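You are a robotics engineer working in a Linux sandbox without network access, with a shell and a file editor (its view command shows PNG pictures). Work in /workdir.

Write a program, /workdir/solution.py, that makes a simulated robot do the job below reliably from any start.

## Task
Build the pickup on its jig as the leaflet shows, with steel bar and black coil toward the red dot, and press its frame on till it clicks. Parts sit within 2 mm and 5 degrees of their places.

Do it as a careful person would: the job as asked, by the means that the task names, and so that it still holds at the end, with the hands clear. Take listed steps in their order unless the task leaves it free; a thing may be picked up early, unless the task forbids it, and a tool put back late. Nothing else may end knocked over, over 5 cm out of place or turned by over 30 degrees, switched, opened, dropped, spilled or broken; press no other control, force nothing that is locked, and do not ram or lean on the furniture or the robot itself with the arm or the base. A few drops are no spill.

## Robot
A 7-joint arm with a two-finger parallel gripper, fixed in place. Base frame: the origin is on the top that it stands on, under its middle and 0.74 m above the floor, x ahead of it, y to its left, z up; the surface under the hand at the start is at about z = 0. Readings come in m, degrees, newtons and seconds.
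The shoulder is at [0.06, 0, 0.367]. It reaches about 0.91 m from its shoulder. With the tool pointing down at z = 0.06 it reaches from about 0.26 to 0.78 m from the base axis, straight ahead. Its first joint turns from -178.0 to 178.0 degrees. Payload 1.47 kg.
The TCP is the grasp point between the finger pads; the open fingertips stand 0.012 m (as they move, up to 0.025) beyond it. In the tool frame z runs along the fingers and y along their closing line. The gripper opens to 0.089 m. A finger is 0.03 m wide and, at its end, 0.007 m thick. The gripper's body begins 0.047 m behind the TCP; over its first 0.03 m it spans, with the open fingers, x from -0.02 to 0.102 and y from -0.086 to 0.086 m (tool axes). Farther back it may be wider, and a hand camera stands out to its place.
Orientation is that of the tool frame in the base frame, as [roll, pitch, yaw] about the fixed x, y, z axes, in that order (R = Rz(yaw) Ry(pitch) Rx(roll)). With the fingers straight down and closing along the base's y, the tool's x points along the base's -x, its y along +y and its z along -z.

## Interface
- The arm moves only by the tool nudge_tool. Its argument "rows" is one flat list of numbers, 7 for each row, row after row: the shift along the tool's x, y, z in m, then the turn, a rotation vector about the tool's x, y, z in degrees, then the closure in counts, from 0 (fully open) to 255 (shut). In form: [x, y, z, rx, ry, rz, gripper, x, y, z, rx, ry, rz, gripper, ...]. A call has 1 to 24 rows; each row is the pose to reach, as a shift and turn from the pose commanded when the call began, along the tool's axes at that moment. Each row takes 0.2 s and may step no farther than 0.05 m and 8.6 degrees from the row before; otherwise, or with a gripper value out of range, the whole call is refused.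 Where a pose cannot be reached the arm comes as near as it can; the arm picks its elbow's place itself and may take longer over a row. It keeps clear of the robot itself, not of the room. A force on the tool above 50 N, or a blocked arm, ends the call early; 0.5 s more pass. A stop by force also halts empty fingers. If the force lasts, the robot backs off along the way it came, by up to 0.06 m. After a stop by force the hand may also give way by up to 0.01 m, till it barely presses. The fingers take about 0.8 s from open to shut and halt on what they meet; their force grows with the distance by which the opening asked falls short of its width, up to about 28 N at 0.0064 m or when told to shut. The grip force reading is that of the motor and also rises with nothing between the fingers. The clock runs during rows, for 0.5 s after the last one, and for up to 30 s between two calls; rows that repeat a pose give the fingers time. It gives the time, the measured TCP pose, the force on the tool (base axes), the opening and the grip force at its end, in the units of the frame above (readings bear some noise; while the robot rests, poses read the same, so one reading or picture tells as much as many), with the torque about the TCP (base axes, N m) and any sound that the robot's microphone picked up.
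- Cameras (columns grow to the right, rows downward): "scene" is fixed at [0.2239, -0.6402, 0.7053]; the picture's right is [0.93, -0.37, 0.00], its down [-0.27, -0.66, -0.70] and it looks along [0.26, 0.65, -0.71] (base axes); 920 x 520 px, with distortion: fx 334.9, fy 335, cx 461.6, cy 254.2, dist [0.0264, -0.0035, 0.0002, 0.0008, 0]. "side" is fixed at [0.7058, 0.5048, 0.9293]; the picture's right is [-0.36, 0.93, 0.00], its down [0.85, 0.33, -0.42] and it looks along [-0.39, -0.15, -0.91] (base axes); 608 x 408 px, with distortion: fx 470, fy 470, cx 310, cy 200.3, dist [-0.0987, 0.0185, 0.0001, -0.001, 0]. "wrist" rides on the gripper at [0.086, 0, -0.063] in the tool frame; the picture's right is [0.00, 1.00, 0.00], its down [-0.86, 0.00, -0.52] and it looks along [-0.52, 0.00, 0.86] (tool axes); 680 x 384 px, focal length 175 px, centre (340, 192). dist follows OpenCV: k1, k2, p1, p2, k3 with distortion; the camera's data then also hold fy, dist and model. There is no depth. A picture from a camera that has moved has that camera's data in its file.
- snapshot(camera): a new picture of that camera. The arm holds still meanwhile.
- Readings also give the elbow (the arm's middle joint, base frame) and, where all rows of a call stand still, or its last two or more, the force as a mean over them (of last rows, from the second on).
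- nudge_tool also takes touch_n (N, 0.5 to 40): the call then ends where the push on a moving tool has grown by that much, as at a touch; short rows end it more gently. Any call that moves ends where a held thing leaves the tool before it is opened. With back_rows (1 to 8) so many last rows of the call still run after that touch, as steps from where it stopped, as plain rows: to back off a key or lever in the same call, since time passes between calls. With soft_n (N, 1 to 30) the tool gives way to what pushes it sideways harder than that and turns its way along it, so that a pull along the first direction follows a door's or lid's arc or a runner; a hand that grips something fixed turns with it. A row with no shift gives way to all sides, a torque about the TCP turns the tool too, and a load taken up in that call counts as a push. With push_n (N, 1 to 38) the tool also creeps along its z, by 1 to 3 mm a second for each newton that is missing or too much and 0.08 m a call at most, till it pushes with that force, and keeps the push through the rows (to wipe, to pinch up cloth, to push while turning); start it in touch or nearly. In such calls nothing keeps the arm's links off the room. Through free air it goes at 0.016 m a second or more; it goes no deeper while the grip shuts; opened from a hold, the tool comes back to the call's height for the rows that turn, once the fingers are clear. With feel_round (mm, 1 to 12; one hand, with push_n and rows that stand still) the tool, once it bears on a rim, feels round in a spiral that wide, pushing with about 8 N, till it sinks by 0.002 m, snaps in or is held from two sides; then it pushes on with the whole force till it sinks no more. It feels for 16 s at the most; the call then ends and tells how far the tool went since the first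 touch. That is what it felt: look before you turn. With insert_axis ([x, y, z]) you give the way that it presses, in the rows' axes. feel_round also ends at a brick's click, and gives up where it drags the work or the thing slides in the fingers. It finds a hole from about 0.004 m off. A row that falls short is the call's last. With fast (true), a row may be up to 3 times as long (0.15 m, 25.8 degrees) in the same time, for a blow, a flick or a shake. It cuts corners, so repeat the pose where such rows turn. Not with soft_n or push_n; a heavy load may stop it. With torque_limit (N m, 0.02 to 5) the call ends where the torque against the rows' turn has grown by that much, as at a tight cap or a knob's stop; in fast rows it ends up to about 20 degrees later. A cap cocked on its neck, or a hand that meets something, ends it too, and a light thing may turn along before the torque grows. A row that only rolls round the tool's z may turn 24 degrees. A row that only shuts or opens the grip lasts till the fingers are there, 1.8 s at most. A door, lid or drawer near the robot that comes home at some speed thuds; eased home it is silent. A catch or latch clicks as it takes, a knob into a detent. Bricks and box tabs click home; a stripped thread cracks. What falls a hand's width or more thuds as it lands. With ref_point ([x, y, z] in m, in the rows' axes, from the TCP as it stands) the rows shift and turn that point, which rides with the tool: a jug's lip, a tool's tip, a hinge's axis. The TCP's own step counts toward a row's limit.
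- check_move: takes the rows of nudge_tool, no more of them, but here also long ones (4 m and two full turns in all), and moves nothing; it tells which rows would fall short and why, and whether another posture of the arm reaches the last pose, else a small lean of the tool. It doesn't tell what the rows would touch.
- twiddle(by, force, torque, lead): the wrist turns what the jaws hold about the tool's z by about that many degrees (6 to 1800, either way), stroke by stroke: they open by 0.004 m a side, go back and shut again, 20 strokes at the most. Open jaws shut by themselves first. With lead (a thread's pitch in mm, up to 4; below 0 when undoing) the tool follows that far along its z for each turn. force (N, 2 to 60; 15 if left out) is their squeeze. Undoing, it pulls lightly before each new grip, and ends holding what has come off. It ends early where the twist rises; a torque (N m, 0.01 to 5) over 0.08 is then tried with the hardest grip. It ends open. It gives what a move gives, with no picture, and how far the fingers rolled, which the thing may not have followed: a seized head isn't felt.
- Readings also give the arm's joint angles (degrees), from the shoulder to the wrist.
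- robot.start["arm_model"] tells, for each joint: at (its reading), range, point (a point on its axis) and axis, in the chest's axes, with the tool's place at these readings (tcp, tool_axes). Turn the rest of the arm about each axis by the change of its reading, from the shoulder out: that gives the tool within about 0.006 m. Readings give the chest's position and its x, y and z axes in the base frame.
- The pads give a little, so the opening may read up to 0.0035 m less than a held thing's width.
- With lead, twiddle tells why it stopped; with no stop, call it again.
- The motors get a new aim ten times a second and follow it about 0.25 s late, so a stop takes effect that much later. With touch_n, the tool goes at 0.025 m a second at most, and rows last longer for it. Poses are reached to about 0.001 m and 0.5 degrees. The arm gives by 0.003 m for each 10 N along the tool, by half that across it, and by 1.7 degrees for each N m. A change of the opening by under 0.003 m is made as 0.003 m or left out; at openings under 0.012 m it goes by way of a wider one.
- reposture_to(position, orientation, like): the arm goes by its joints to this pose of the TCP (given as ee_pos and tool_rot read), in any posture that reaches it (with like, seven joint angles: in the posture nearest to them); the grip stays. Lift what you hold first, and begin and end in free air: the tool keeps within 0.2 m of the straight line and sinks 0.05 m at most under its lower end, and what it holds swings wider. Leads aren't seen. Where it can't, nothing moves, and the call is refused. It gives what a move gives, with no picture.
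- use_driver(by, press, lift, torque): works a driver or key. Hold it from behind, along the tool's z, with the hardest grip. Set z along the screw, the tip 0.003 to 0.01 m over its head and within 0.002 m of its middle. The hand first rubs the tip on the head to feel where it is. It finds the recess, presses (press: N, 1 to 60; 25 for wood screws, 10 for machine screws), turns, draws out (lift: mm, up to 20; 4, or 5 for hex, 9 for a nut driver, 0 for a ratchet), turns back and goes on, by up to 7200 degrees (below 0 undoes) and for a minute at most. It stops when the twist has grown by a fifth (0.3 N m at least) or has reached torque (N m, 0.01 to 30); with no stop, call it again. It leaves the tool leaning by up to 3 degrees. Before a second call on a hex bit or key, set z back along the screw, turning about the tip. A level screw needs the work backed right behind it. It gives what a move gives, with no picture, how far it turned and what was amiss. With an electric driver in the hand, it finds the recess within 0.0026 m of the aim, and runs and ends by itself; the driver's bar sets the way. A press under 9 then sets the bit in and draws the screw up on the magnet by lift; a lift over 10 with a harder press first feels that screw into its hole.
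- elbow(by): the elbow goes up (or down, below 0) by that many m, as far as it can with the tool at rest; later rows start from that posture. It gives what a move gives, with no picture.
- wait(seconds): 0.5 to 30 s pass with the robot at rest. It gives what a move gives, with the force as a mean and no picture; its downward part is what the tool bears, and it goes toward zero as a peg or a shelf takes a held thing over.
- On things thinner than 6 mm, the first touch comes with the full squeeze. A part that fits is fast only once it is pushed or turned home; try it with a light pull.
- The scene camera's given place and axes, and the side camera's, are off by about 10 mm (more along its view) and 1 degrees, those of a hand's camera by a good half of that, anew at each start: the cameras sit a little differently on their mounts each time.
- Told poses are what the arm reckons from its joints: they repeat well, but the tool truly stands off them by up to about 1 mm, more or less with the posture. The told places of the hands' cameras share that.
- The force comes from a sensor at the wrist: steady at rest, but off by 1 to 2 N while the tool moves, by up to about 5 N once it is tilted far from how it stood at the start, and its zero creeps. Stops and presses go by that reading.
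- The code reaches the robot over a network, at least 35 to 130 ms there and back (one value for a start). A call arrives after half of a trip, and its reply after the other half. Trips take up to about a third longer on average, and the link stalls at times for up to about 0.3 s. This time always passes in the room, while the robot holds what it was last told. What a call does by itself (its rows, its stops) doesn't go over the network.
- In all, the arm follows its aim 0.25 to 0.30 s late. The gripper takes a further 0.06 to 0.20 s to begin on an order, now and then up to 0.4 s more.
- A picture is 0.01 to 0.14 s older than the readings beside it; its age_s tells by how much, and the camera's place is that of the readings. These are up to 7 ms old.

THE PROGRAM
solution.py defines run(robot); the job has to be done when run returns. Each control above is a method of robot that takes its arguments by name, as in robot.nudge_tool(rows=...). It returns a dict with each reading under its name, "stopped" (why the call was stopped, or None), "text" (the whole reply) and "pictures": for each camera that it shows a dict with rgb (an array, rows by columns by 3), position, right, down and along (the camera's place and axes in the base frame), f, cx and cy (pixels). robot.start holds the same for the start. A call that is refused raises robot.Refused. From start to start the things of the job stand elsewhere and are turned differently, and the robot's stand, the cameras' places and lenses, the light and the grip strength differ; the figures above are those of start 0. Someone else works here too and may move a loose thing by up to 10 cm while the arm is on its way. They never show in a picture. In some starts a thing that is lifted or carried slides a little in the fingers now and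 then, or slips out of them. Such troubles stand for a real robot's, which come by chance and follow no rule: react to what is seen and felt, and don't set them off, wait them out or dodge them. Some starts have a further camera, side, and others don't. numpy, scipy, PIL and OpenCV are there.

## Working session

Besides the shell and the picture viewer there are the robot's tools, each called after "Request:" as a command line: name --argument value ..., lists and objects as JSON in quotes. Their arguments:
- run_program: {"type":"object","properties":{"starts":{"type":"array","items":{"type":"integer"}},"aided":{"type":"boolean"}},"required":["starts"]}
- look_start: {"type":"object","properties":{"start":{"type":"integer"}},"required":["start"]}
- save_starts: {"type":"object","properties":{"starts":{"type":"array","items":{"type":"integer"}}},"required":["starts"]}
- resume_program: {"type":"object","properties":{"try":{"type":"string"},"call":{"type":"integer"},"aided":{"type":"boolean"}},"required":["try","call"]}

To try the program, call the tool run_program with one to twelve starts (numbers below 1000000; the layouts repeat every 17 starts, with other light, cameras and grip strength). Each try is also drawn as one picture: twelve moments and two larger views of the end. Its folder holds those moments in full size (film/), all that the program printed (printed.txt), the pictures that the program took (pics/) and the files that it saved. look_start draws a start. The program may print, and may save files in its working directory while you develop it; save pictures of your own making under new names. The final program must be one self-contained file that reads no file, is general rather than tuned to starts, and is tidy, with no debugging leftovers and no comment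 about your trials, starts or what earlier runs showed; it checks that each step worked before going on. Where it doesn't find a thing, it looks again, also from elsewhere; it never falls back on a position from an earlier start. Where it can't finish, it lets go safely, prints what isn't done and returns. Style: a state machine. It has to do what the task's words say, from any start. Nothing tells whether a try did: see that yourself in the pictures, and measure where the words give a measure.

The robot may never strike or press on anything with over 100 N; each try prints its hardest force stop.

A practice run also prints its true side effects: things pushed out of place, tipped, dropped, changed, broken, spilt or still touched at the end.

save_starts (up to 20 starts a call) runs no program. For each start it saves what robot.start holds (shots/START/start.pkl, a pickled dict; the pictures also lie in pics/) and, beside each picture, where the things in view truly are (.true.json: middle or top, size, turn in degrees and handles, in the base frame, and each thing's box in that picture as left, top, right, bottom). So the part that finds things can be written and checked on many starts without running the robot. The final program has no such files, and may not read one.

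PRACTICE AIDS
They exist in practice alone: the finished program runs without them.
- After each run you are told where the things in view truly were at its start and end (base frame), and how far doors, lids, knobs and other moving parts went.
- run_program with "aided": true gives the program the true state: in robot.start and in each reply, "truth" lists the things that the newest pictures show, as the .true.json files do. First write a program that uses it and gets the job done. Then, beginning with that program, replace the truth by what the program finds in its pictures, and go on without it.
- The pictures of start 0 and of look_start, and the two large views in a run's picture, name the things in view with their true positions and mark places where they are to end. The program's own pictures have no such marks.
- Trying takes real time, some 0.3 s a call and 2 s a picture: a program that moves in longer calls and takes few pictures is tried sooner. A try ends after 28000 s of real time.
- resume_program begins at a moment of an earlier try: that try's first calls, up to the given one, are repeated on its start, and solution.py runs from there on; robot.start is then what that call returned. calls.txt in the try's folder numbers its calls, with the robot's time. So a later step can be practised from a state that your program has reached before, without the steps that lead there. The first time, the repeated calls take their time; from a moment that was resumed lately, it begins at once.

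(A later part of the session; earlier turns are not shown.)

View /workdir/v/a.png

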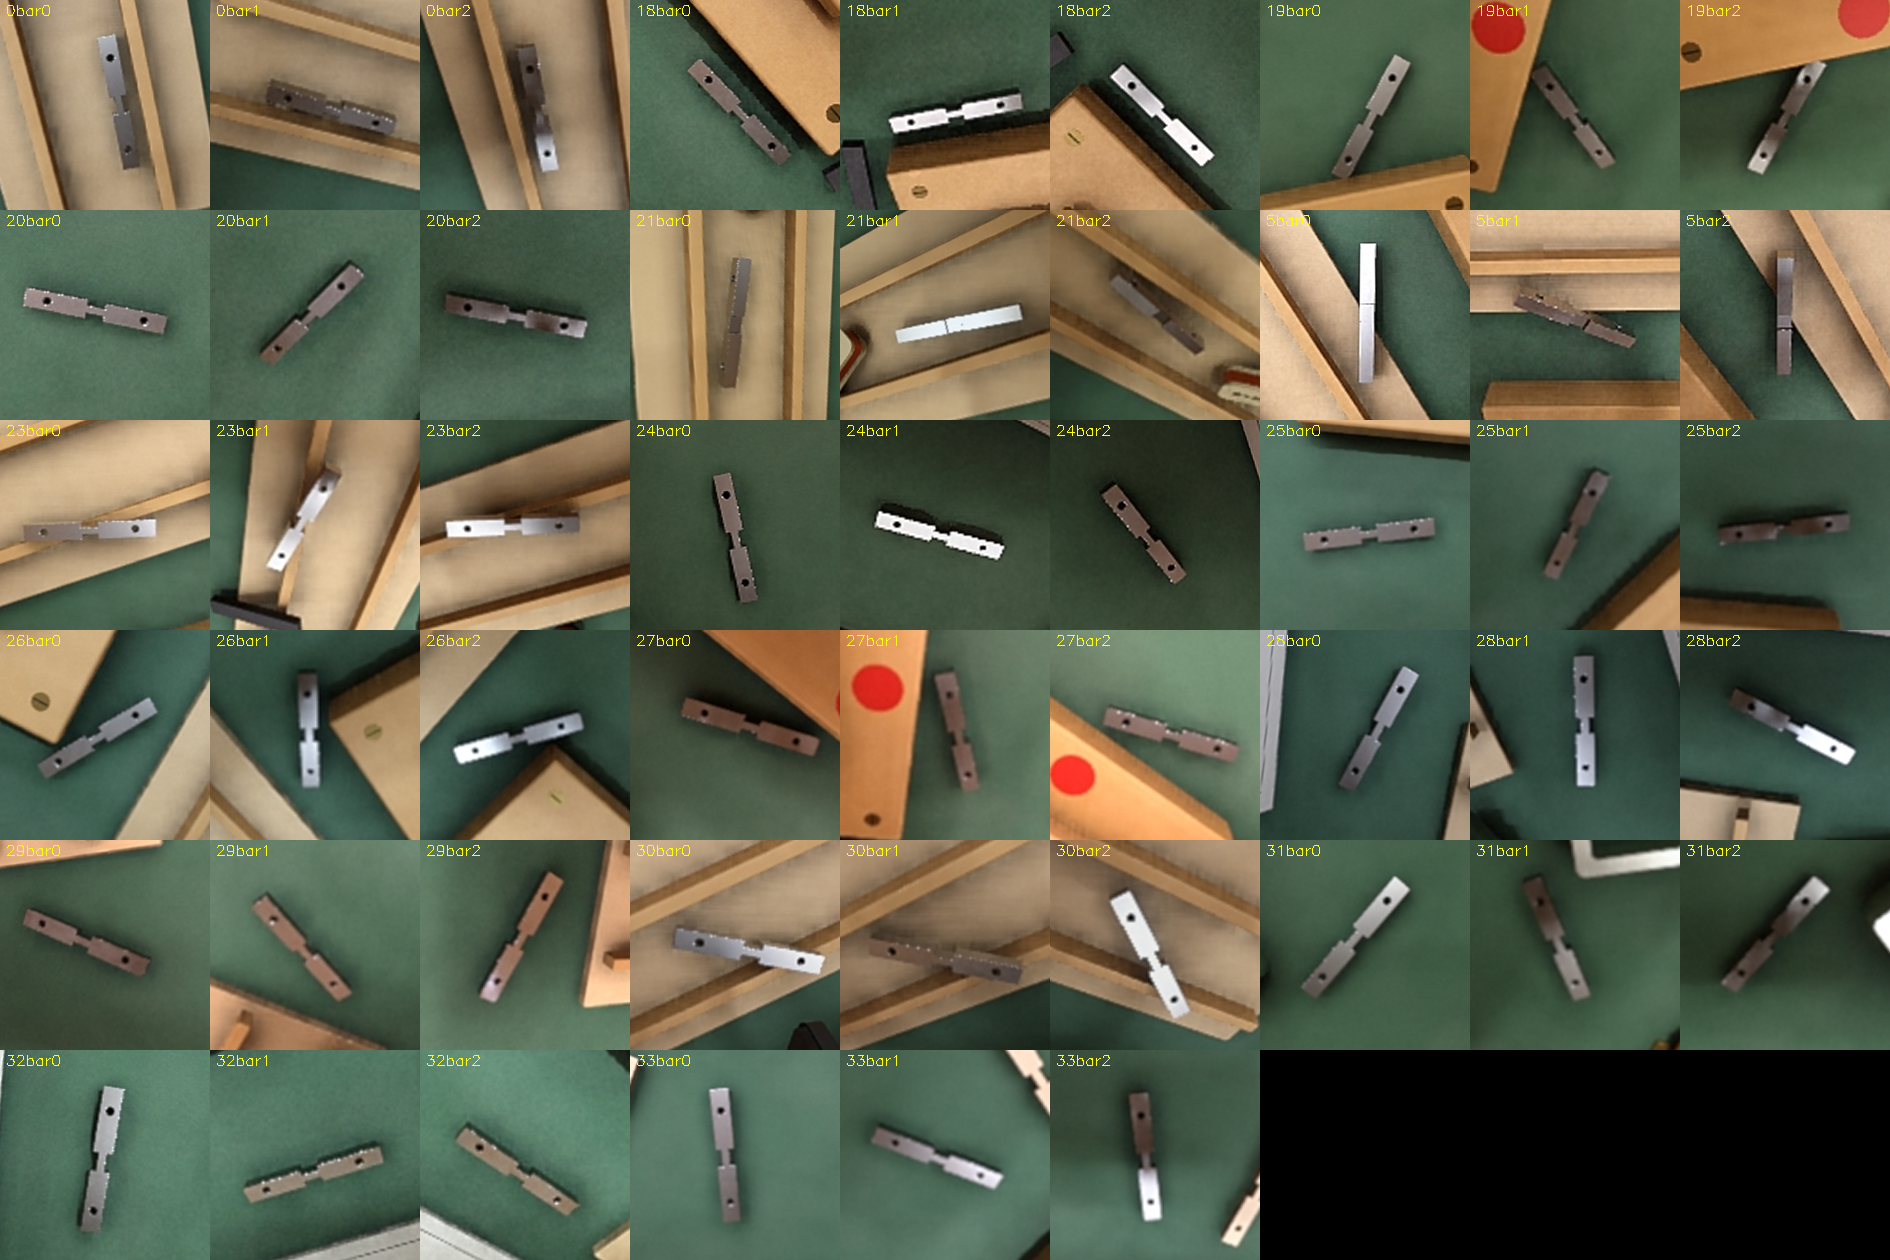

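View /workdir/v/b.png

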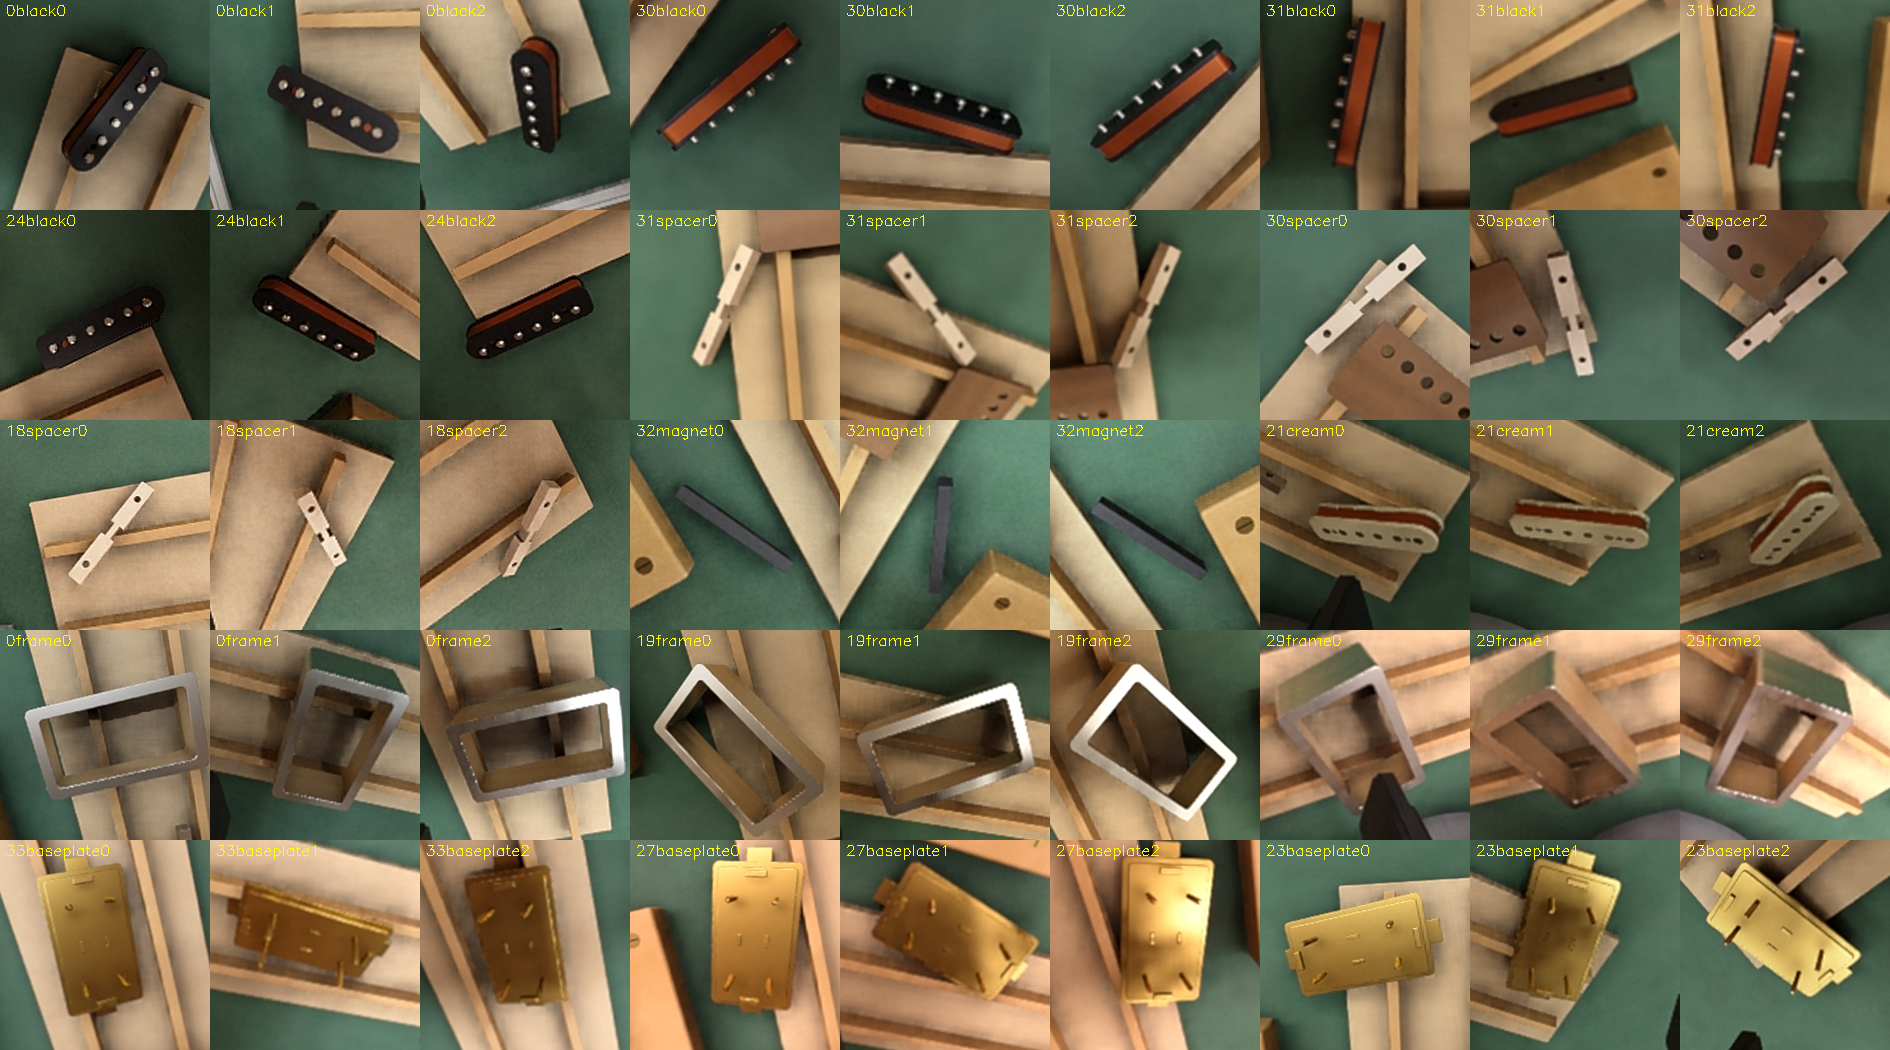

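```bash
cd /workdir; ls; cat lib0.py; cat geo.py
```

```text
ba.py
collect.py
crop.py
fitjig.py
fitparts.py
gal.py
geo.py
jigfit.pkl
jigfit2.pkl
lib0.py
mont.py
partfit.pkl
pics
rectleaf.py
runs
shots
solution.py
start0
t1.py
tab.py
v
import numpy as np, pickle, cv2, time
from scipy.spatial.transform import Rotation as Rot
def R_of(r): return Rot.from_euler('xyz', r['tool_rot'], degrees=True).as_matrix()
def down(yaw,pitch=0,roll=0):
    c,s=np.cos(np.radians(yaw)),np.sin(np.radians(yaw))
    return np.array([[c,s,0],[s,-c,0],[0,0,-1.]])@Rot.from_euler('yx',[pitch,roll],degrees=True).as_matrix()
class Arm:
    def __init__(s,robot):
        s.r=robot; s.last=robot.start; s.g=0; s.sync()
    def sync(s): s.p=np.array(s.last['ee_pos']); s.R=R_of(s.last)
    def rows(s,p,R,g,step=0.045,ang=8.0):
        d=s.R.T@(np.array(p)-s.p); w=Rot.from_matrix(s.R.T@R).as_rotvec(degrees=True)
        n=int(max(1,np.ceil(np.linalg.norm(d)/step),np.ceil(np.linalg.norm(w)/ang)))
        return [[*(d*k/n),*(w*k/n),g] for k in range(1,n+1)]
    def go(s,p,R=None,g=None,step=0.045,**kw):
        R=s.R if R is None else R
        if g is not None: s.g=g
        while True:
            rows=s.rows(p,R,s.g,step); part=rows[:24]
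            s.last=s.r.nudge_tool(rows=[float(x) for r in part for x in r],**kw)
            if s.last['stopped']:
                if not kw: print('STOP',s.last['text'])
                s.sync(); return False
            s.p=s.p+s.R@np.array(part[-1][:3]); s.R=s.R@Rot.from_rotvec(part[-1][3:6],degrees=True).as_matrix()
            if len(rows)<=24: break
        e=np.array(s.last['ee_pos'])-s.p
        if np.linalg.norm(e)>0.003:
            s.sync() if 'out of reach' in s.last['text'] else None
        return True
    def snap(s,name,cam='wrist'):
        r=s.r.snapshot(camera=cam)
        pic=r['pictures'][cam]
        pic={k:pic[k] for k in pic}
        pickle.dump(dict(pic=pic,read={**{k:v for k,v in s.last.items() if k!='pictures'},'cmd':(s.p,s.R)}),open(name+'.pkl','wb'))
        return r
    def repose(s,p,R):
        az=np.degrees(np.arctan2(p[1],p[0]-0.06)); h=np.degrees(np.arctan2(R[1,0],R[0,0]))
        j7=(az-h+180)%360-180
        s.last=s.r.reposture_to(position=[float(x) for x in p],orientation=[float(x) for x in Rot.from_matrix(R).as_euler('xyz',degrees=True)],like=[az,0,0,120,0,60,j7])
        s.sync()
    def show(s,tag):
        l=s.last; print(tag,l['t'],l['ee_pos'],l['tool_rot'],'F',l['contact_force'],'gap',l['finger_gap'],l['gripper_force'],'q',l['joint angles'],l['stopped'])
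"""dev: parametric edge models and bundle adjustment"""
import numpy as np, cv2, pickle, glob
from scipy.spatial.transform import Rotation as Rot
def T_of(R=np.eye(3),p=(0,0,0)):
    T=np.eye(4); T[:3,:3]=R; T[:3,3]=p; return T
def exp6(v): return T_of(Rot.from_rotvec(v[3:6]).as_matrix(),v[:3])
def log6(T): return np.r_[T[:3,3],Rot.from_matrix(T[:3,:3]).as_rotvec()]
def Rz(a): return Rot.from_euler('z',a,degrees=True).as_matrix()
def ap(T,P): return P@T[:3,:3].T+T[:3,3]
inv=np.linalg.inv
class View:
    def __init__(s,f):
        d=pickle.load(open(f,'rb')); p=d['pic']; s.name=f.split('/')[-1][:-4]; s.read=d.get('read')
        s.rgb=p['rgb']; s.im=p['rgb'].astype(np.float32)
        s.T0=T_of(Rot.from_matrix(np.array([p['right'],p['down'],p['along']]).T).as_matrix(),p['position']); s.T=s.T0.copy()
        s.f=p['f']; s.c=np.array([p['cx'],p['cy']],float)
    def proj(s,P,T=None):
        Q=ap(inv(s.T if T is None else T),P); return s.c+s.f*Q[...,:2]/Q[...,2:]
def line(a,b,n):
    a,b=np.array(a,float),np.array(b,float); t=(np.arange(n)+.5)/n
    return a+t[:,None]*(b-a),np.tile((b-a)/np.linalg.norm(b-a),(n,1))
def arc(c,r,n,a0=0,a1=360):
    a=np.radians(a0+(a1-a0)*(np.arange(n)+.5)/n)
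    return np.array(c)+r*np.c_[np.cos(a),np.sin(a),0*a],np.c_[-np.sin(a),np.cos(a),0*a]
def rect(hx,hy,z,nx,ny,r=0.001,c=(0,0)):
    o=np.array([c[0],c[1],z])
    return [line(o+[-hx+r,-hy,0],o+[hx-r,-hy,0],nx),line(o+[hx,-hy+r,0],o+[hx,hy-r,0],ny),line(o+[hx-r,hy,0],o+[-hx+r,hy,0],nx),line(o+[-hx,hy-r,0],o+[-hx,-hy+r,0],ny)]
def cat(L): return np.vstack([l[0] for l in L]),np.vstack([l[1] for l in L])
def box_hit(o,P,lo,hi,eps=0.0004):
    d=o-P; L=np.linalg.norm(d,axis=1); d=d/L[:,None]+1e-12
    t0=(np.array(lo)+eps*.25-P)/d; t1=(np.array(hi)-eps*.25-P)/d
    tn=np.minimum(t0,t1).max(1); tf=np.maximum(t0,t1).min(1)
    return (tf>np.maximum(tn,0)+1e-5)&(tn<L)
def finger_mask(v,uv):
    g=cv2.GaussianBlur(v.im.max(2),(0,0),1)<60; g[:215]=0
    n,l=cv2.connectedComponents(g.astype(np.uint8)); keep=np.unique(l[345,:]); m=np.isin(l,keep[keep>0]); m[335:]=1
    m=cv2.dilate(m.astype(np.uint8),np.ones((9,9)))
    u=np.clip(uv.round().astype(int),0,[679,383]); return m[u[:,1],u[:,0]]>0
def measure(v,P,D,rng):
    uv=v.proj(P); t=v.proj(P+1e-4*D)-uv; t/=np.linalg.norm(t,axis=1)[:,None]; n=np.c_[t[:,1],-t[:,0]]
    s=np.arange(-rng-1,rng+1.01,0.25)
    prof=0
    for k in (-0.7,0,0.7):
        q=(uv[:,None]+s[None,:,None]*n[:,None]+k*t[:,None]).astype(np.float32)
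        prof=prof+cv2.remap(v.im,q[...,0],q[...,1],cv2.INTER_CUBIC)/3
    g=np.linalg.norm(prof[:,4:]-prof[:,:-4],axis=2); s=s[2:-2]
    pk=(g[:,1:-1]>=g[:,:-2])&(g[:,1:-1]>g[:,2:])
    sc=np.where(pk,g[:,1:-1]*np.exp(-0.5*(s[1:-1]/rng)**2),0); i=sc.argmax(1)+1; a=np.arange(len(P))
    g0,g1,g2=g[a,i-1],g[a,i],g[a,i+1]
    off=s[i]+0.25*np.clip(0.5*(g0-g2)/(g0-2*g1+g2-1e-9),-1,1)
    ok=(sc.max(1)>6)&(uv[:,0]>4)&(uv[:,0]<675)&(uv[:,1]>4)&(uv[:,1]<380)&~finger_mask(v,uv)
    return uv+off[:,None]*n,n,np.minimum(g1/30,1)*ok
def overlay(v,P,c,half=0.05,n=440):
    a=np.array(c)-v.T[:3,3]; d=np.linalg.norm(a); a/=d
    r=v.T[:3,0]-a*(a@v.T[:3,0]); r/=np.linalg.norm(r); dn=np.cross(a,r)
    U,V=np.meshgrid(np.linspace(-half,half,n),np.linspace(-half,half,n))
    uv=v.proj(v.T[:3,3]+a*d+U[...,None]*r+V[...,None]*dn).astype(np.float32)
    im=cv2.remap(v.rgb,uv[...,0],uv[...,1],cv2.INTER_CUBIC)[...,::-1].copy()
    Q=P-v.T[:3,3]; q=(np.c_[Q@r,Q@dn]/(Q@a)[:,None]*d+half)/(2*half)*(n-1)
    for x in q: cv2.circle(im,(int(x[0]*16),int(x[1]*16)),14,(255,0,255),-1,cv2.LINE_AA,4)
    cv2.putText(im,v.name,(5,15),0,0.5,(0,255,255),1)
    return im
def sheet(ims,cols,name):
    while len(ims)%cols: ims.append(ims[0]*0)
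    cv2.imwrite(name,np.vstack([np.hstack(ims[i:i+cols]) for i in range(0,len(ims),cols)]))
def ortho(v,T,z,hx,hy,S=10000):
    X,Y=np.meshgrid(np.arange(-hx,hx,1/S),np.arange(hy,-hy,-1/S))
    uv=v.proj(ap(T,np.stack([X,Y,0*X+z],-1))).astype(np.float32)
    return cv2.remap(v.rgb,uv[...,0],uv[...,1],cv2.INTER_CUBIC)[...,::-1].copy()
```

```bash
cd /workdir; cat ba.py; cat fitparts.py; cat gal.py; cat tab.py; cat collect.py
```

```text
from geo import *
def ba(V,model,par,free,T,mount,dofs=(0,1,5),fit_mount=False,view_sig=(0.0003,0.001),ranges=(4,3,2,1.5,1.2,1.2),verbose=True):
    """model(par,cam_in_model)->P,D,vis"""
    par=dict(par); dv=np.zeros((len(V),6))
    def cam(i,m,d): return V[i].T0@m@exp6(d)
    for rng in ranges:
        nf=len(free); N=nf+6+6+6*len(V); H=np.zeros((N,N)); b=np.zeros(N); allr=[]
        for i,v in enumerate(V):
            v.T=cam(i,mount,dv[i]); o=ap(inv(T),v.T[:3,3])
            P,D,vis=model(par,o); q,n,w=measure(v,ap(T,P),D@T[:3,:3].T,rng); w=w*vis
            f=lambda P_,T_,C_:((v.proj(ap(T_,P_),C_)-q)*n).sum(1)
            r=f(P,T,v.T); J=np.zeros((len(P),N)); e=1e-6
            for k,name in enumerate(free):
                p2=dict(par); p2[name]+=e*1000; J[:,k]=(f(model(p2,o)[0],T,v.T)-r)/e
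            for k in range(6):
                d=np.zeros(6); d[k]=e
                if k in dofs: J[:,nf+k]=(f(P,T@exp6(d),v.T)-r)/e
                jc=(f(P,T,v.T@exp6(d))-r)/e
                if fit_mount: J[:,nf+6+k]=jc
                J[:,nf+12+6*i+k]=jc
            W=w/(1+(r/(0.25*rng))**2)/0.3**2
            H+=J.T@(J*W[:,None]); b+=J.T@(W*r); allr.append(r[w>0.2])
        pr=np.r_[np.full(nf,1/0.003**2),np.full(12,1/0.02**2),np.tile(np.repeat(1/np.array(view_sig)**2,3),len(V))]
        b[nf+12:]+=pr[nf+12:]*dv.ravel()
        x=-np.linalg.solve(H+np.diag(pr),b)
        for k,name in enumerate(free): par[name]+=x[k]*1000
        T=T@exp6(x[nf:nf+6]); mount=mount@exp6(x[nf+6:nf+12]); dv+=x[nf+12:].reshape(-1,6)
    for i,v in enumerate(V): v.T=cam(i,mount,dv[i])
    allr=np.concatenate(allr)
    if verbose: print('mad px',np.median(np.abs(allr)).round(3),len(allr),{k:round(float(par[k]),2) for k in free},'pos',(T[:3,3]*1000).round(2),'eul',Rot.from_matrix(T[:3,:3]).as_euler('xyz',degrees=True).round(2))
    return par,T,mount,dv
def jig(par,o):
    p={k:v/1000 for k,v in par.items()}
    L=rect(p['hx'],p['hy'],0,24,16,0.003)+[arc((0,p['dy'],p['dz']),p['dr'],24)]
    for sx in(-1,1):
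        for sy in(-1,1): L.append(arc((sx*p['sx'],sy*p['sy'],p['sz']),p['sr'],10))
    L+=rect(p['bx'],p['by'],p['bz'],16,8,0.002,(p['bcx'],p['bcy']))
    L+=rect(p['hx'],p['hy'],-p['h'],12,8,0.003)
    P,D=cat(L)
    vis=~box_hit(o,P,[-p['hx'],-p['hy'],-p['h']],[p['hx'],p['hy'],0])&~box_hit(o,P,[-p['bx'],-p['by'],0],[p['bx'],p['by'],p['bz']])
    return P,D,vis
if __name__=='__main__':
    V=[View(f) for f in sorted(glob.glob('runs/004_start3/jig_*.pkl'))]
    mount=exp6(np.array([-0.0065,-0.0013,-0.0014,-0.0035,0.0132,0.0074]))
    par=dict(hx=74.5,hy=49.5,dy=-36,dz=0,dr=9,sx=62.5,sy=37,sz=0,sr=3.7,bx=33,by=15.5,bz=12,bcx=0,bcy=0,h=18)
    T=T_of(p=[0.451,0.0965,0.0114])
    par,T,mount,dv=ba(V,jig,par,list(par),T,mount,dofs=(0,1,2,3,4,5),fit_mount=True,ranges=(5,4,3,3,2,2,1.5,1.2,1.2,1.2),view_sig=(0.0005,0.002))
    print(log6(mount).round(4))
    for v,d in zip(V,dv): print(v.name,(v.T[:3,:3]@d[:3]*1000).round(2),np.degrees(v.T[:3,:3]@d[3:]).round(2))
    ims=[]
    for v in V[:8]:
        P,D,vis=jig(par,ap(inv(T),v.T[:3,3])); ims.append(overlay(v,ap(T,P[vis]),T[:3,3],0.09))
    sheet(ims,4,'v/a.png')
    pickle.dump((par,T,mount),open('jigfit.pkl','wb'))
from ba import *
import sys
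V=[View(f) for f in sorted(glob.glob('runs/004_start3/jig_*.pkl'))]
par0,T0,mount0=pickle.load(open('jigfit.pkl','rb'))
dz=0.0200-T0[2,3]; T0[2,3]+=dz
mount0=inv(V[0].T0)@T_of(p=[0,0,dz])@V[0].T0@mount0
par0.update(hx=75,hy=50,bcx=0,bcy=0)
par,TJ,mount,dv=ba(V,jig,par0,[k for k in par0 if k not in('hx','hy','bcx','bcy')],T0,mount0,dofs=(0,1,5),fit_mount=True,ranges=(3,2,1.5,1.2,1.2,1.2),view_sig=(0.0005,0.002))
print(log6(mount).round(4))
pickle.dump((par,TJ,mount),open('jigfit2.pkl','wb'))
def mm(par): return {k:v/1000 for k,v in par.items()}
def magnet(par,o):
    p=mm(par); P,D=cat(rect(p['hx'],p['hy'],0,16,4,0.0007)); return P,D,np.ones(len(P))
def bar(par,o):
    p=mm(par); L=[]
    for s in(-1,1):
        L+=[arc((s*p['px'],0,0),p['pr'],8),line((s*p['hx'],-p['hy']+.0007,0),(s*p['hx'],p['hy']-.0007,0),4)]
        for t in(-1,1): L+=[line((s*(p['wx']+.001),t*p['hy'],0),(s*(p['hx']-.001),t*p['hy'],0),8)]
        L+=[line((-.002,s*p['wy'],0),(.002,s*p['wy'],0),3)]
        for t in(-1,1): L+=[line((s*p['wx'],t*.0022,0),(s*p['wx'],t*.003,0),1)]
    P,D=cat(L); return P,D,np.ones(len(P))
def coil(par,o):
    p=mm(par); hx,hy,r1,r2=p['hx'],p['hy'],p['r1'],p['r2']; L=[]
    for t in(-1,1):
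        L+=[line((-hx+r1,t*hy,0),(hx-r2,t*hy,0),14),arc((hx-r2,t*(hy-r2),0),r2,5,0,t*90),arc((-hx+r1,t*(hy-r1),0),r1,7,180,180-t*90),arc((t*p['px'],0,0),p['pr'],8)]
    L+=[line((hx,-hy+r2,0),(hx,hy-r2,0),4)]
    for k in range(6): L+=[arc((p['cx']+(k-2.5)*p['sp'],0,p['sz']),p['sr'],8)]
    P,D=cat(L); return P,D,np.ones(len(P))
def plate(par,o):
    p=mm(par); L=rect(p['hx'],p['hy'],0,16,10,0.003)
    for k in range(6): L+=[arc(((k-2.5)*p['sp'],p['sy'],0),p['sr'],10)]
    P,D=cat(L); return P,D,np.ones(len(P))
def frame(par,o):
    p=mm(par); L=rect(p['hx'],p['hy'],0,16,10,0.003)+rect(p['ix'],p['iy'],0,16,10,0.003)
    P,D=cat(L); return P,D,np.ones(len(P))
def base(par,o):
    p=mm(par); L=rect(p['hx'],p['hy'],0,16,10,0.004)
    for s in(-1,1): L+=[line((s*p['fx'],-p['fy']+.001,p['fz']),(s*p['fx'],p['fy']-.001,p['fz']),5)]+[line((s*.038,t*p['fy'],p['fz']),(s*.0425,t*p['fy'],p['fz']),3) for t in(-1,1)]
    P,D=cat(L); return P,D,~box_hit(o,P,[-p['hx'],-p['hy'],-.002],[p['hx'],p['hy'],0])
J=dict(magnet=(magnet,dict(hx=29,hy=5),[0.538,-0.009,0.006],174),
 spacer=(bar,dict(hx=29,hy=3.7,px=20,pr=1.5,wx=3.6,wy=1.6),[0.675,-0.044,0.006],-89),
 bar=(bar,dict(hx=29,hy=3.7,px=20,pr=1.5,wx=3.6,wy=1.6),[0.433,0.223,0.006],154),
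 cream=(coil,dict(hx=32,hy=9,r1=8.5,r2=5,px=20,pr=1.4,cx=0,sp=10,sr=2.3,sz=0),[0.585,0.243,0.011],-19),
 black=(coil,dict(hx=32,hy=9,r1=8.5,r2=5,px=20,pr=1.4,cx=0,sp=10,sr=2.1,sz=3.5),[0.698,0.05,0.011],139),
 plate=(plate,dict(hx=34,hy=18.5,sp=10,sy=-9,sr=2.6),[0.62,0.007,0.019],0),
 frame=(frame,dict(hx=36.5,hy=21,ix=32,iy=16.5),[0.323,-0.078,0.024],-122),
 baseplate=(base,dict(hx=36.5,hy=21,fx=43.5,fy=6,fz=-11),[0.466,-0.089,0.013],49))
out={}; ims=[]
for k,(m,par,c,yaw) in J.items():
    V=[View(f) for f in sorted(glob.glob(f'runs/004_start3/{k}_*.pkl'))]
    print(k,c,yaw)
    best=None
    for fl in ([0,180] if m is coil else [0]):
        p1,T,_,dv=ba(V,m,par,[],T_of(Rz(yaw+fl),c),mount,dofs=(0,1,2,5),ranges=(4,3,2),view_sig=(0.0005,0.001),verbose=fl==180 or m is coil)
        p1,T,_,dv=ba(V,m,par,list(par),T,mount,dofs=(0,1,2,5),ranges=(2,1.5,1.5,1.2,1.2),view_sig=(0.0005,0.001))
        if fl==0: out[k]=(p1,T,[v.T for v in V])
    p1,T,Ts=out[k]
    for i in (0,len(V)-1):
        v=V[i]; v.T=Ts[i]; P,D,vis=m(p1,ap(inv(T),v.T[:3,3])); ims.append(overlay(v,ap(T,P[vis>0]),T[:3,3],0.045,400))
sheet(ims,4,'v/a.png'); pickle.dump(out,open('partfit.pkl','wb'))
from geo import *
import sys,os
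NAMES=dict(baseplate='brass baseplate',magnet='bar magnet',frame='nickel pickup frame',plate='walnut face plate',spacer='maple spacer',black='black coil',bar='steel keeper bar',cream='cream coil')
ds=sorted(glob.glob('runs/00[789]_*'),key=lambda d:int(d.split('start')[1])%17)
def gal(items,half,n,cols,out):
    ims=[]
    for d,k,i in items:
        f=f'{d}/{k}{i}.pkl'
        if not os.path.exists(f): continue
        v=View(f); v.name=d.split('start')[1]+v.name; c=pickle.load(open(d+'/truth.pkl','rb'))['T'][NAMES[k]]['centre']
        ims.append(overlay(v,np.zeros((0,3)),c,half,n))
    sheet(ims,cols,out)
if __name__=='__main__':
    gal([(d,'bar',i) for d in ds for i in range(3)],0.045,210,9,'v/a.png')
    D={int(d.split('start')[1]):d for d in ds}
    gal([(D[s],k,i) for s,k in [(0,'black'),(30,'black'),(31,'black'),(24,'black'),(31,'spacer'),(30,'spacer'),(18,'spacer'),(32,'magnet'),(21,'cream'),(0,'frame'),(19,'frame'),(29,'frame'),(33,'baseplate'),(27,'baseplate'),(23,'baseplate')] for i in range(3)],0.05,210,9,'v/b.png')
import pickle,json,sys,os
import numpy as np
for s in sorted(int(x) for x in os.listdir('shots')):
    d=pickle.load(open(f'shots/{s}/start.pkl','rb'))
    print('==',s,d['ee_pos'],d['tool_rot'],d['joint angles'],list(d['pictures']), d['chest position'], round(d['pictures']['wrist']['f'],1), d['pictures']['wrist']['rgb'].shape)
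    th={}
    for c in d['pictures']:
        for t in json.load(open(f'shots/{s}/pics/000_{c}.true.json'))['things']:
            th[t['name']]=t
    for n,t in sorted(th.items()):
        print('   ',n.ljust(22),t['centre'],t['size'],t['yaw'],t['tilt'],t['foot_top_z'])
import numpy as np, pickle, cv2, time
from scipy.spatial.transform import Rotation as Rot
def R_of(r): return Rot.from_euler('xyz', r['tool_rot'], degrees=True).as_matrix()
def down(yaw,pitch=0,roll=0):
    c,s=np.cos(np.radians(yaw)),np.sin(np.radians(yaw))
    return np.array([[c,s,0],[s,-c,0],[0,0,-1.]])@Rot.from_euler('yx',[pitch,roll],degrees=True).as_matrix()
class Arm:
    def __init__(s,robot):
        s.r=robot; s.last=robot.start; s.g=0; s.sync()
    def sync(s): s.p=np.array(s.last['ee_pos']); s.R=R_of(s.last)
    def rows(s,p,R,g,step=0.045,ang=8.0):
        d=s.R.T@(np.array(p)-s.p); w=Rot.from_matrix(s.R.T@R).as_rotvec(degrees=True)
        n=int(max(1,np.ceil(np.linalg.norm(d)/step),np.ceil(np.linalg.norm(w)/ang)))
        return [[*(d*k/n),*(w*k/n),g] for k in range(1,n+1)]
    def go(s,p,R=None,g=None,step=0.045,**kw):
        R=s.R if R is None else R
        if g is not None: s.g=g
        while True:
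            rows=s.rows(p,R,s.g,step); part=rows[:24]
            s.last=s.r.nudge_tool(rows=[float(x) for r in part for x in r],**kw)
            if s.last['stopped']:
                if not kw: print('STOP',s.last['text'])
                s.sync(); return False
            s.p=s.p+s.R@np.array(part[-1][:3]); s.R=s.R@Rot.from_rotvec(part[-1][3:6],degrees=True).as_matrix()
            if len(rows)<=24: break
        e=np.array(s.last['ee_pos'])-s.p
        if np.linalg.norm(e)>0.003:
            s.sync() if 'out of reach' in s.last['text'] else None
        return True
    def snap(s,name,cam='wrist'):
        r=s.r.snapshot(camera=cam)
        pic=r['pictures'][cam]
        pic={k:pic[k] for k in pic}
        pickle.dump(dict(pic=pic,read={**{k:v for k,v in s.last.items() if k!='pictures'},'cmd':(s.p,s.R)}),open(name+'.pkl','wb'))
        return r
    def repose(s,p,R):
        az=np.degrees(np.arctan2(p[1],p[0]-0.06)); h=np.degrees(np.arctan2(R[1,0],R[0,0]))
        j7=(az-h+180)%360-180
        s.last=s.r.reposture_to(position=[float(x) for x in p],orientation=[float(x) for x in Rot.from_matrix(R).as_euler('xyz',degrees=True)],like=[az,0,0,120,0,60,j7])
        s.sync()
    def show(s,tag):
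        l=s.last; print(tag,l['t'],l['ee_pos'],l['tool_rot'],'F',l['contact_force'],'gap',l['finger_gap'],l['gripper_force'],'q',l['joint angles'],l['stopped'])
def wrap(a): return (a+180)%360-180
def run(robot):
    a=Arm(robot)
    a.snap('start')
    a.go([a.p[0],a.p[1],0.37])
    a.repose([0.38,0,0.42],down(0,25))
    r=a.snap('look0')
    T={t['name']:t for t in robot.start['truth']}; T.update({t['name']:t for t in r['truth']})
    yaw=T['walnut face plate']['yaw']; Rj=Rot.from_euler('z',yaw,degrees=True).as_matrix()
    J=np.array(T['walnut face plate']['centre'])-Rj@[0.17,-0.09,0]; J[2]=0
    def az(p): return np.degrees(np.arctan2(p[1],p[0]-0.06))
    def rad(p): return np.hypot(p[0]-0.06,p[1])
    a.go([0.06+0.36*np.cos(np.radians(az(J))),0.36*np.sin(np.radians(az(J))),0.42],down(az(J),25)); r=a.snap('look1')
    T.update({t['name']:t for t in r['truth']})
    L=T.get('leaflet'); print('leaflet',L and (Rj.T@(np.array(L['centre'])-J)).round(3))
    def safe(p,h):
        R=down(h); pts=np.array([[x,y,z] for x,y,z in [(0.105,0.03,-0.05),(0.105,-0.03,-0.05),(0.03,0.09,-0.04),(-0.03,0.09,-0.04),(0.03,-0.09,-0.04),(-0.03,-0.09,-0.04),(0.02,0.055,0.015),(-0.02,0.055,0.015),(0.02,-0.055,0.015),(-0.02,-0.055,0.015)]])@R.T+p
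        q=(pts-J)@Rj
        if ((np.abs(q[:,0])>0.29)&(q[:,1]>0.12)).any(): return False
        if L:
            q=(pts-np.array([*L['centre'][:2],0]))@Rot.from_euler('z',L['yaw'],degrees=True).as_matrix()
            if (q[:,1]>-0.0965+0.5*q[:,2]-0.012).any(): return False
        elif (q[:,1]>0.14+0.5*q[:,2]).any(): return False
        j7=wrap(az(p)-h)
        return 0.2<rad(p)<0.715 and abs(j7)<150 and (rad(p)>0.27 or abs(j7)<50)
    state=dict(h=az(J))
    def move(p,h):
        h=az(p)-wrap(az(p)-h); h0=state['h']; p0=a.p.copy()
        if abs(h-h0)>1 or np.linalg.norm(p-p0)>0.05:
            z=max(0.1,p[2]); mid=(p0+p)/2; mid[2]=z
            n=12
            if not all(safe(np.r_[(p0+(p-p0)*k/n)[:2],z],h0+(h-h0)*k/n) for k in range(1,n)):
                hub=J+Rj@[0.03,-0.03,0.2]; a.go([p0[0],p0[1],max(p0[2],0.2)]); a.go(hub); a.go(hub,down((h+h0)/2)); a.go(hub,down(h)); a.go([p[0],p[1],0.2])
            else:
                a.go([p0[0],p0[1],max(z,p0[2])]); a.go(mid,down((h+h0)/2)); a.go([p[0],p[1],z],down(h))
        a.go(p,down(h)); state['h']=h
    a.go(J+Rj@[0.03,-0.03,0.25],down(az(J)))
    for k,(x,y,h) in enumerate([(-0.15,-0.13,-90),(-0.15,0.02,-90),(0.17,0.02,-90),(0.17,-0.13,-90),(0.26,-0.05,0),(0.26,0.07,0),(0,0.07,0),(0,-0.05,0),(-0.15,-0.02,90),(-0.15,0.13,90),(0.17,0.13,90),(0.17,-0.02,90)]):
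        p=J+Rj@[x,y,0.17]-0.086*down(h+yaw)[:,0]
        r=rad(p); p[:2]=[0.06,0]+(p[:2]-[0.06,0])*np.clip(r,0.275,0.71)/r
        if safe(p,h+yaw): move(p,h+yaw); r=a.snap(f'survey{k}'); T.update({t['name']:t for t in r['truth']})
    for k,(h,off,z) in enumerate([(120,0.03,0.085),(60,0.07,0.07),(0,0.05,0.1),(-60,0.03,0.07),(-120,0.07,0.085)]):
        p=J+[0,0,z]+(off-0.086)*down(h+az(J))[:,0]
        if safe(p,h+az(J)): move(p,h+az(J)); r=a.snap(f'jig{k}')
    for name in ['brass baseplate','bar magnet','nickel pickup frame','walnut face plate','maple spacer','black coil','steel keeper bar','cream coil']:
        short=name.split()[-1] if 'coil' not in name else name.split()[0]
        c=np.array(T[name]['centre']); c[2]=0; used=[]
        for k in range(3):
            best=None
            for h in np.arange(-150,151,15)+az(c):
                for off in (0.02,0.05,0.08,0.11):
                    for side in (0,-0.05,0.05):
                        R=down(h); cam=c+off*R[:,0]+side*R[:,1]; p=cam-0.086*R[:,0]+[0,0,0.072]
                        if not safe(p,h): continue
                        s=min([np.linalg.norm(cam-u) for u in used]+[0.09])-0.8*np.hypot(off-0.03,side)-0.0001*abs(h-state['h'])
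                        if best is None or s>best[0]: best=(s,p,h,cam)
            if best is None: print('no view',name); break
            move(best[1],best[2]); used.append(best[3]); r=a.snap(f'{short}{k}'); T.update({t['name']:t for t in r['truth']})
    pickle.dump(dict(T=T,J=J,yaw=yaw),open('truth.pkl','wb'))
```

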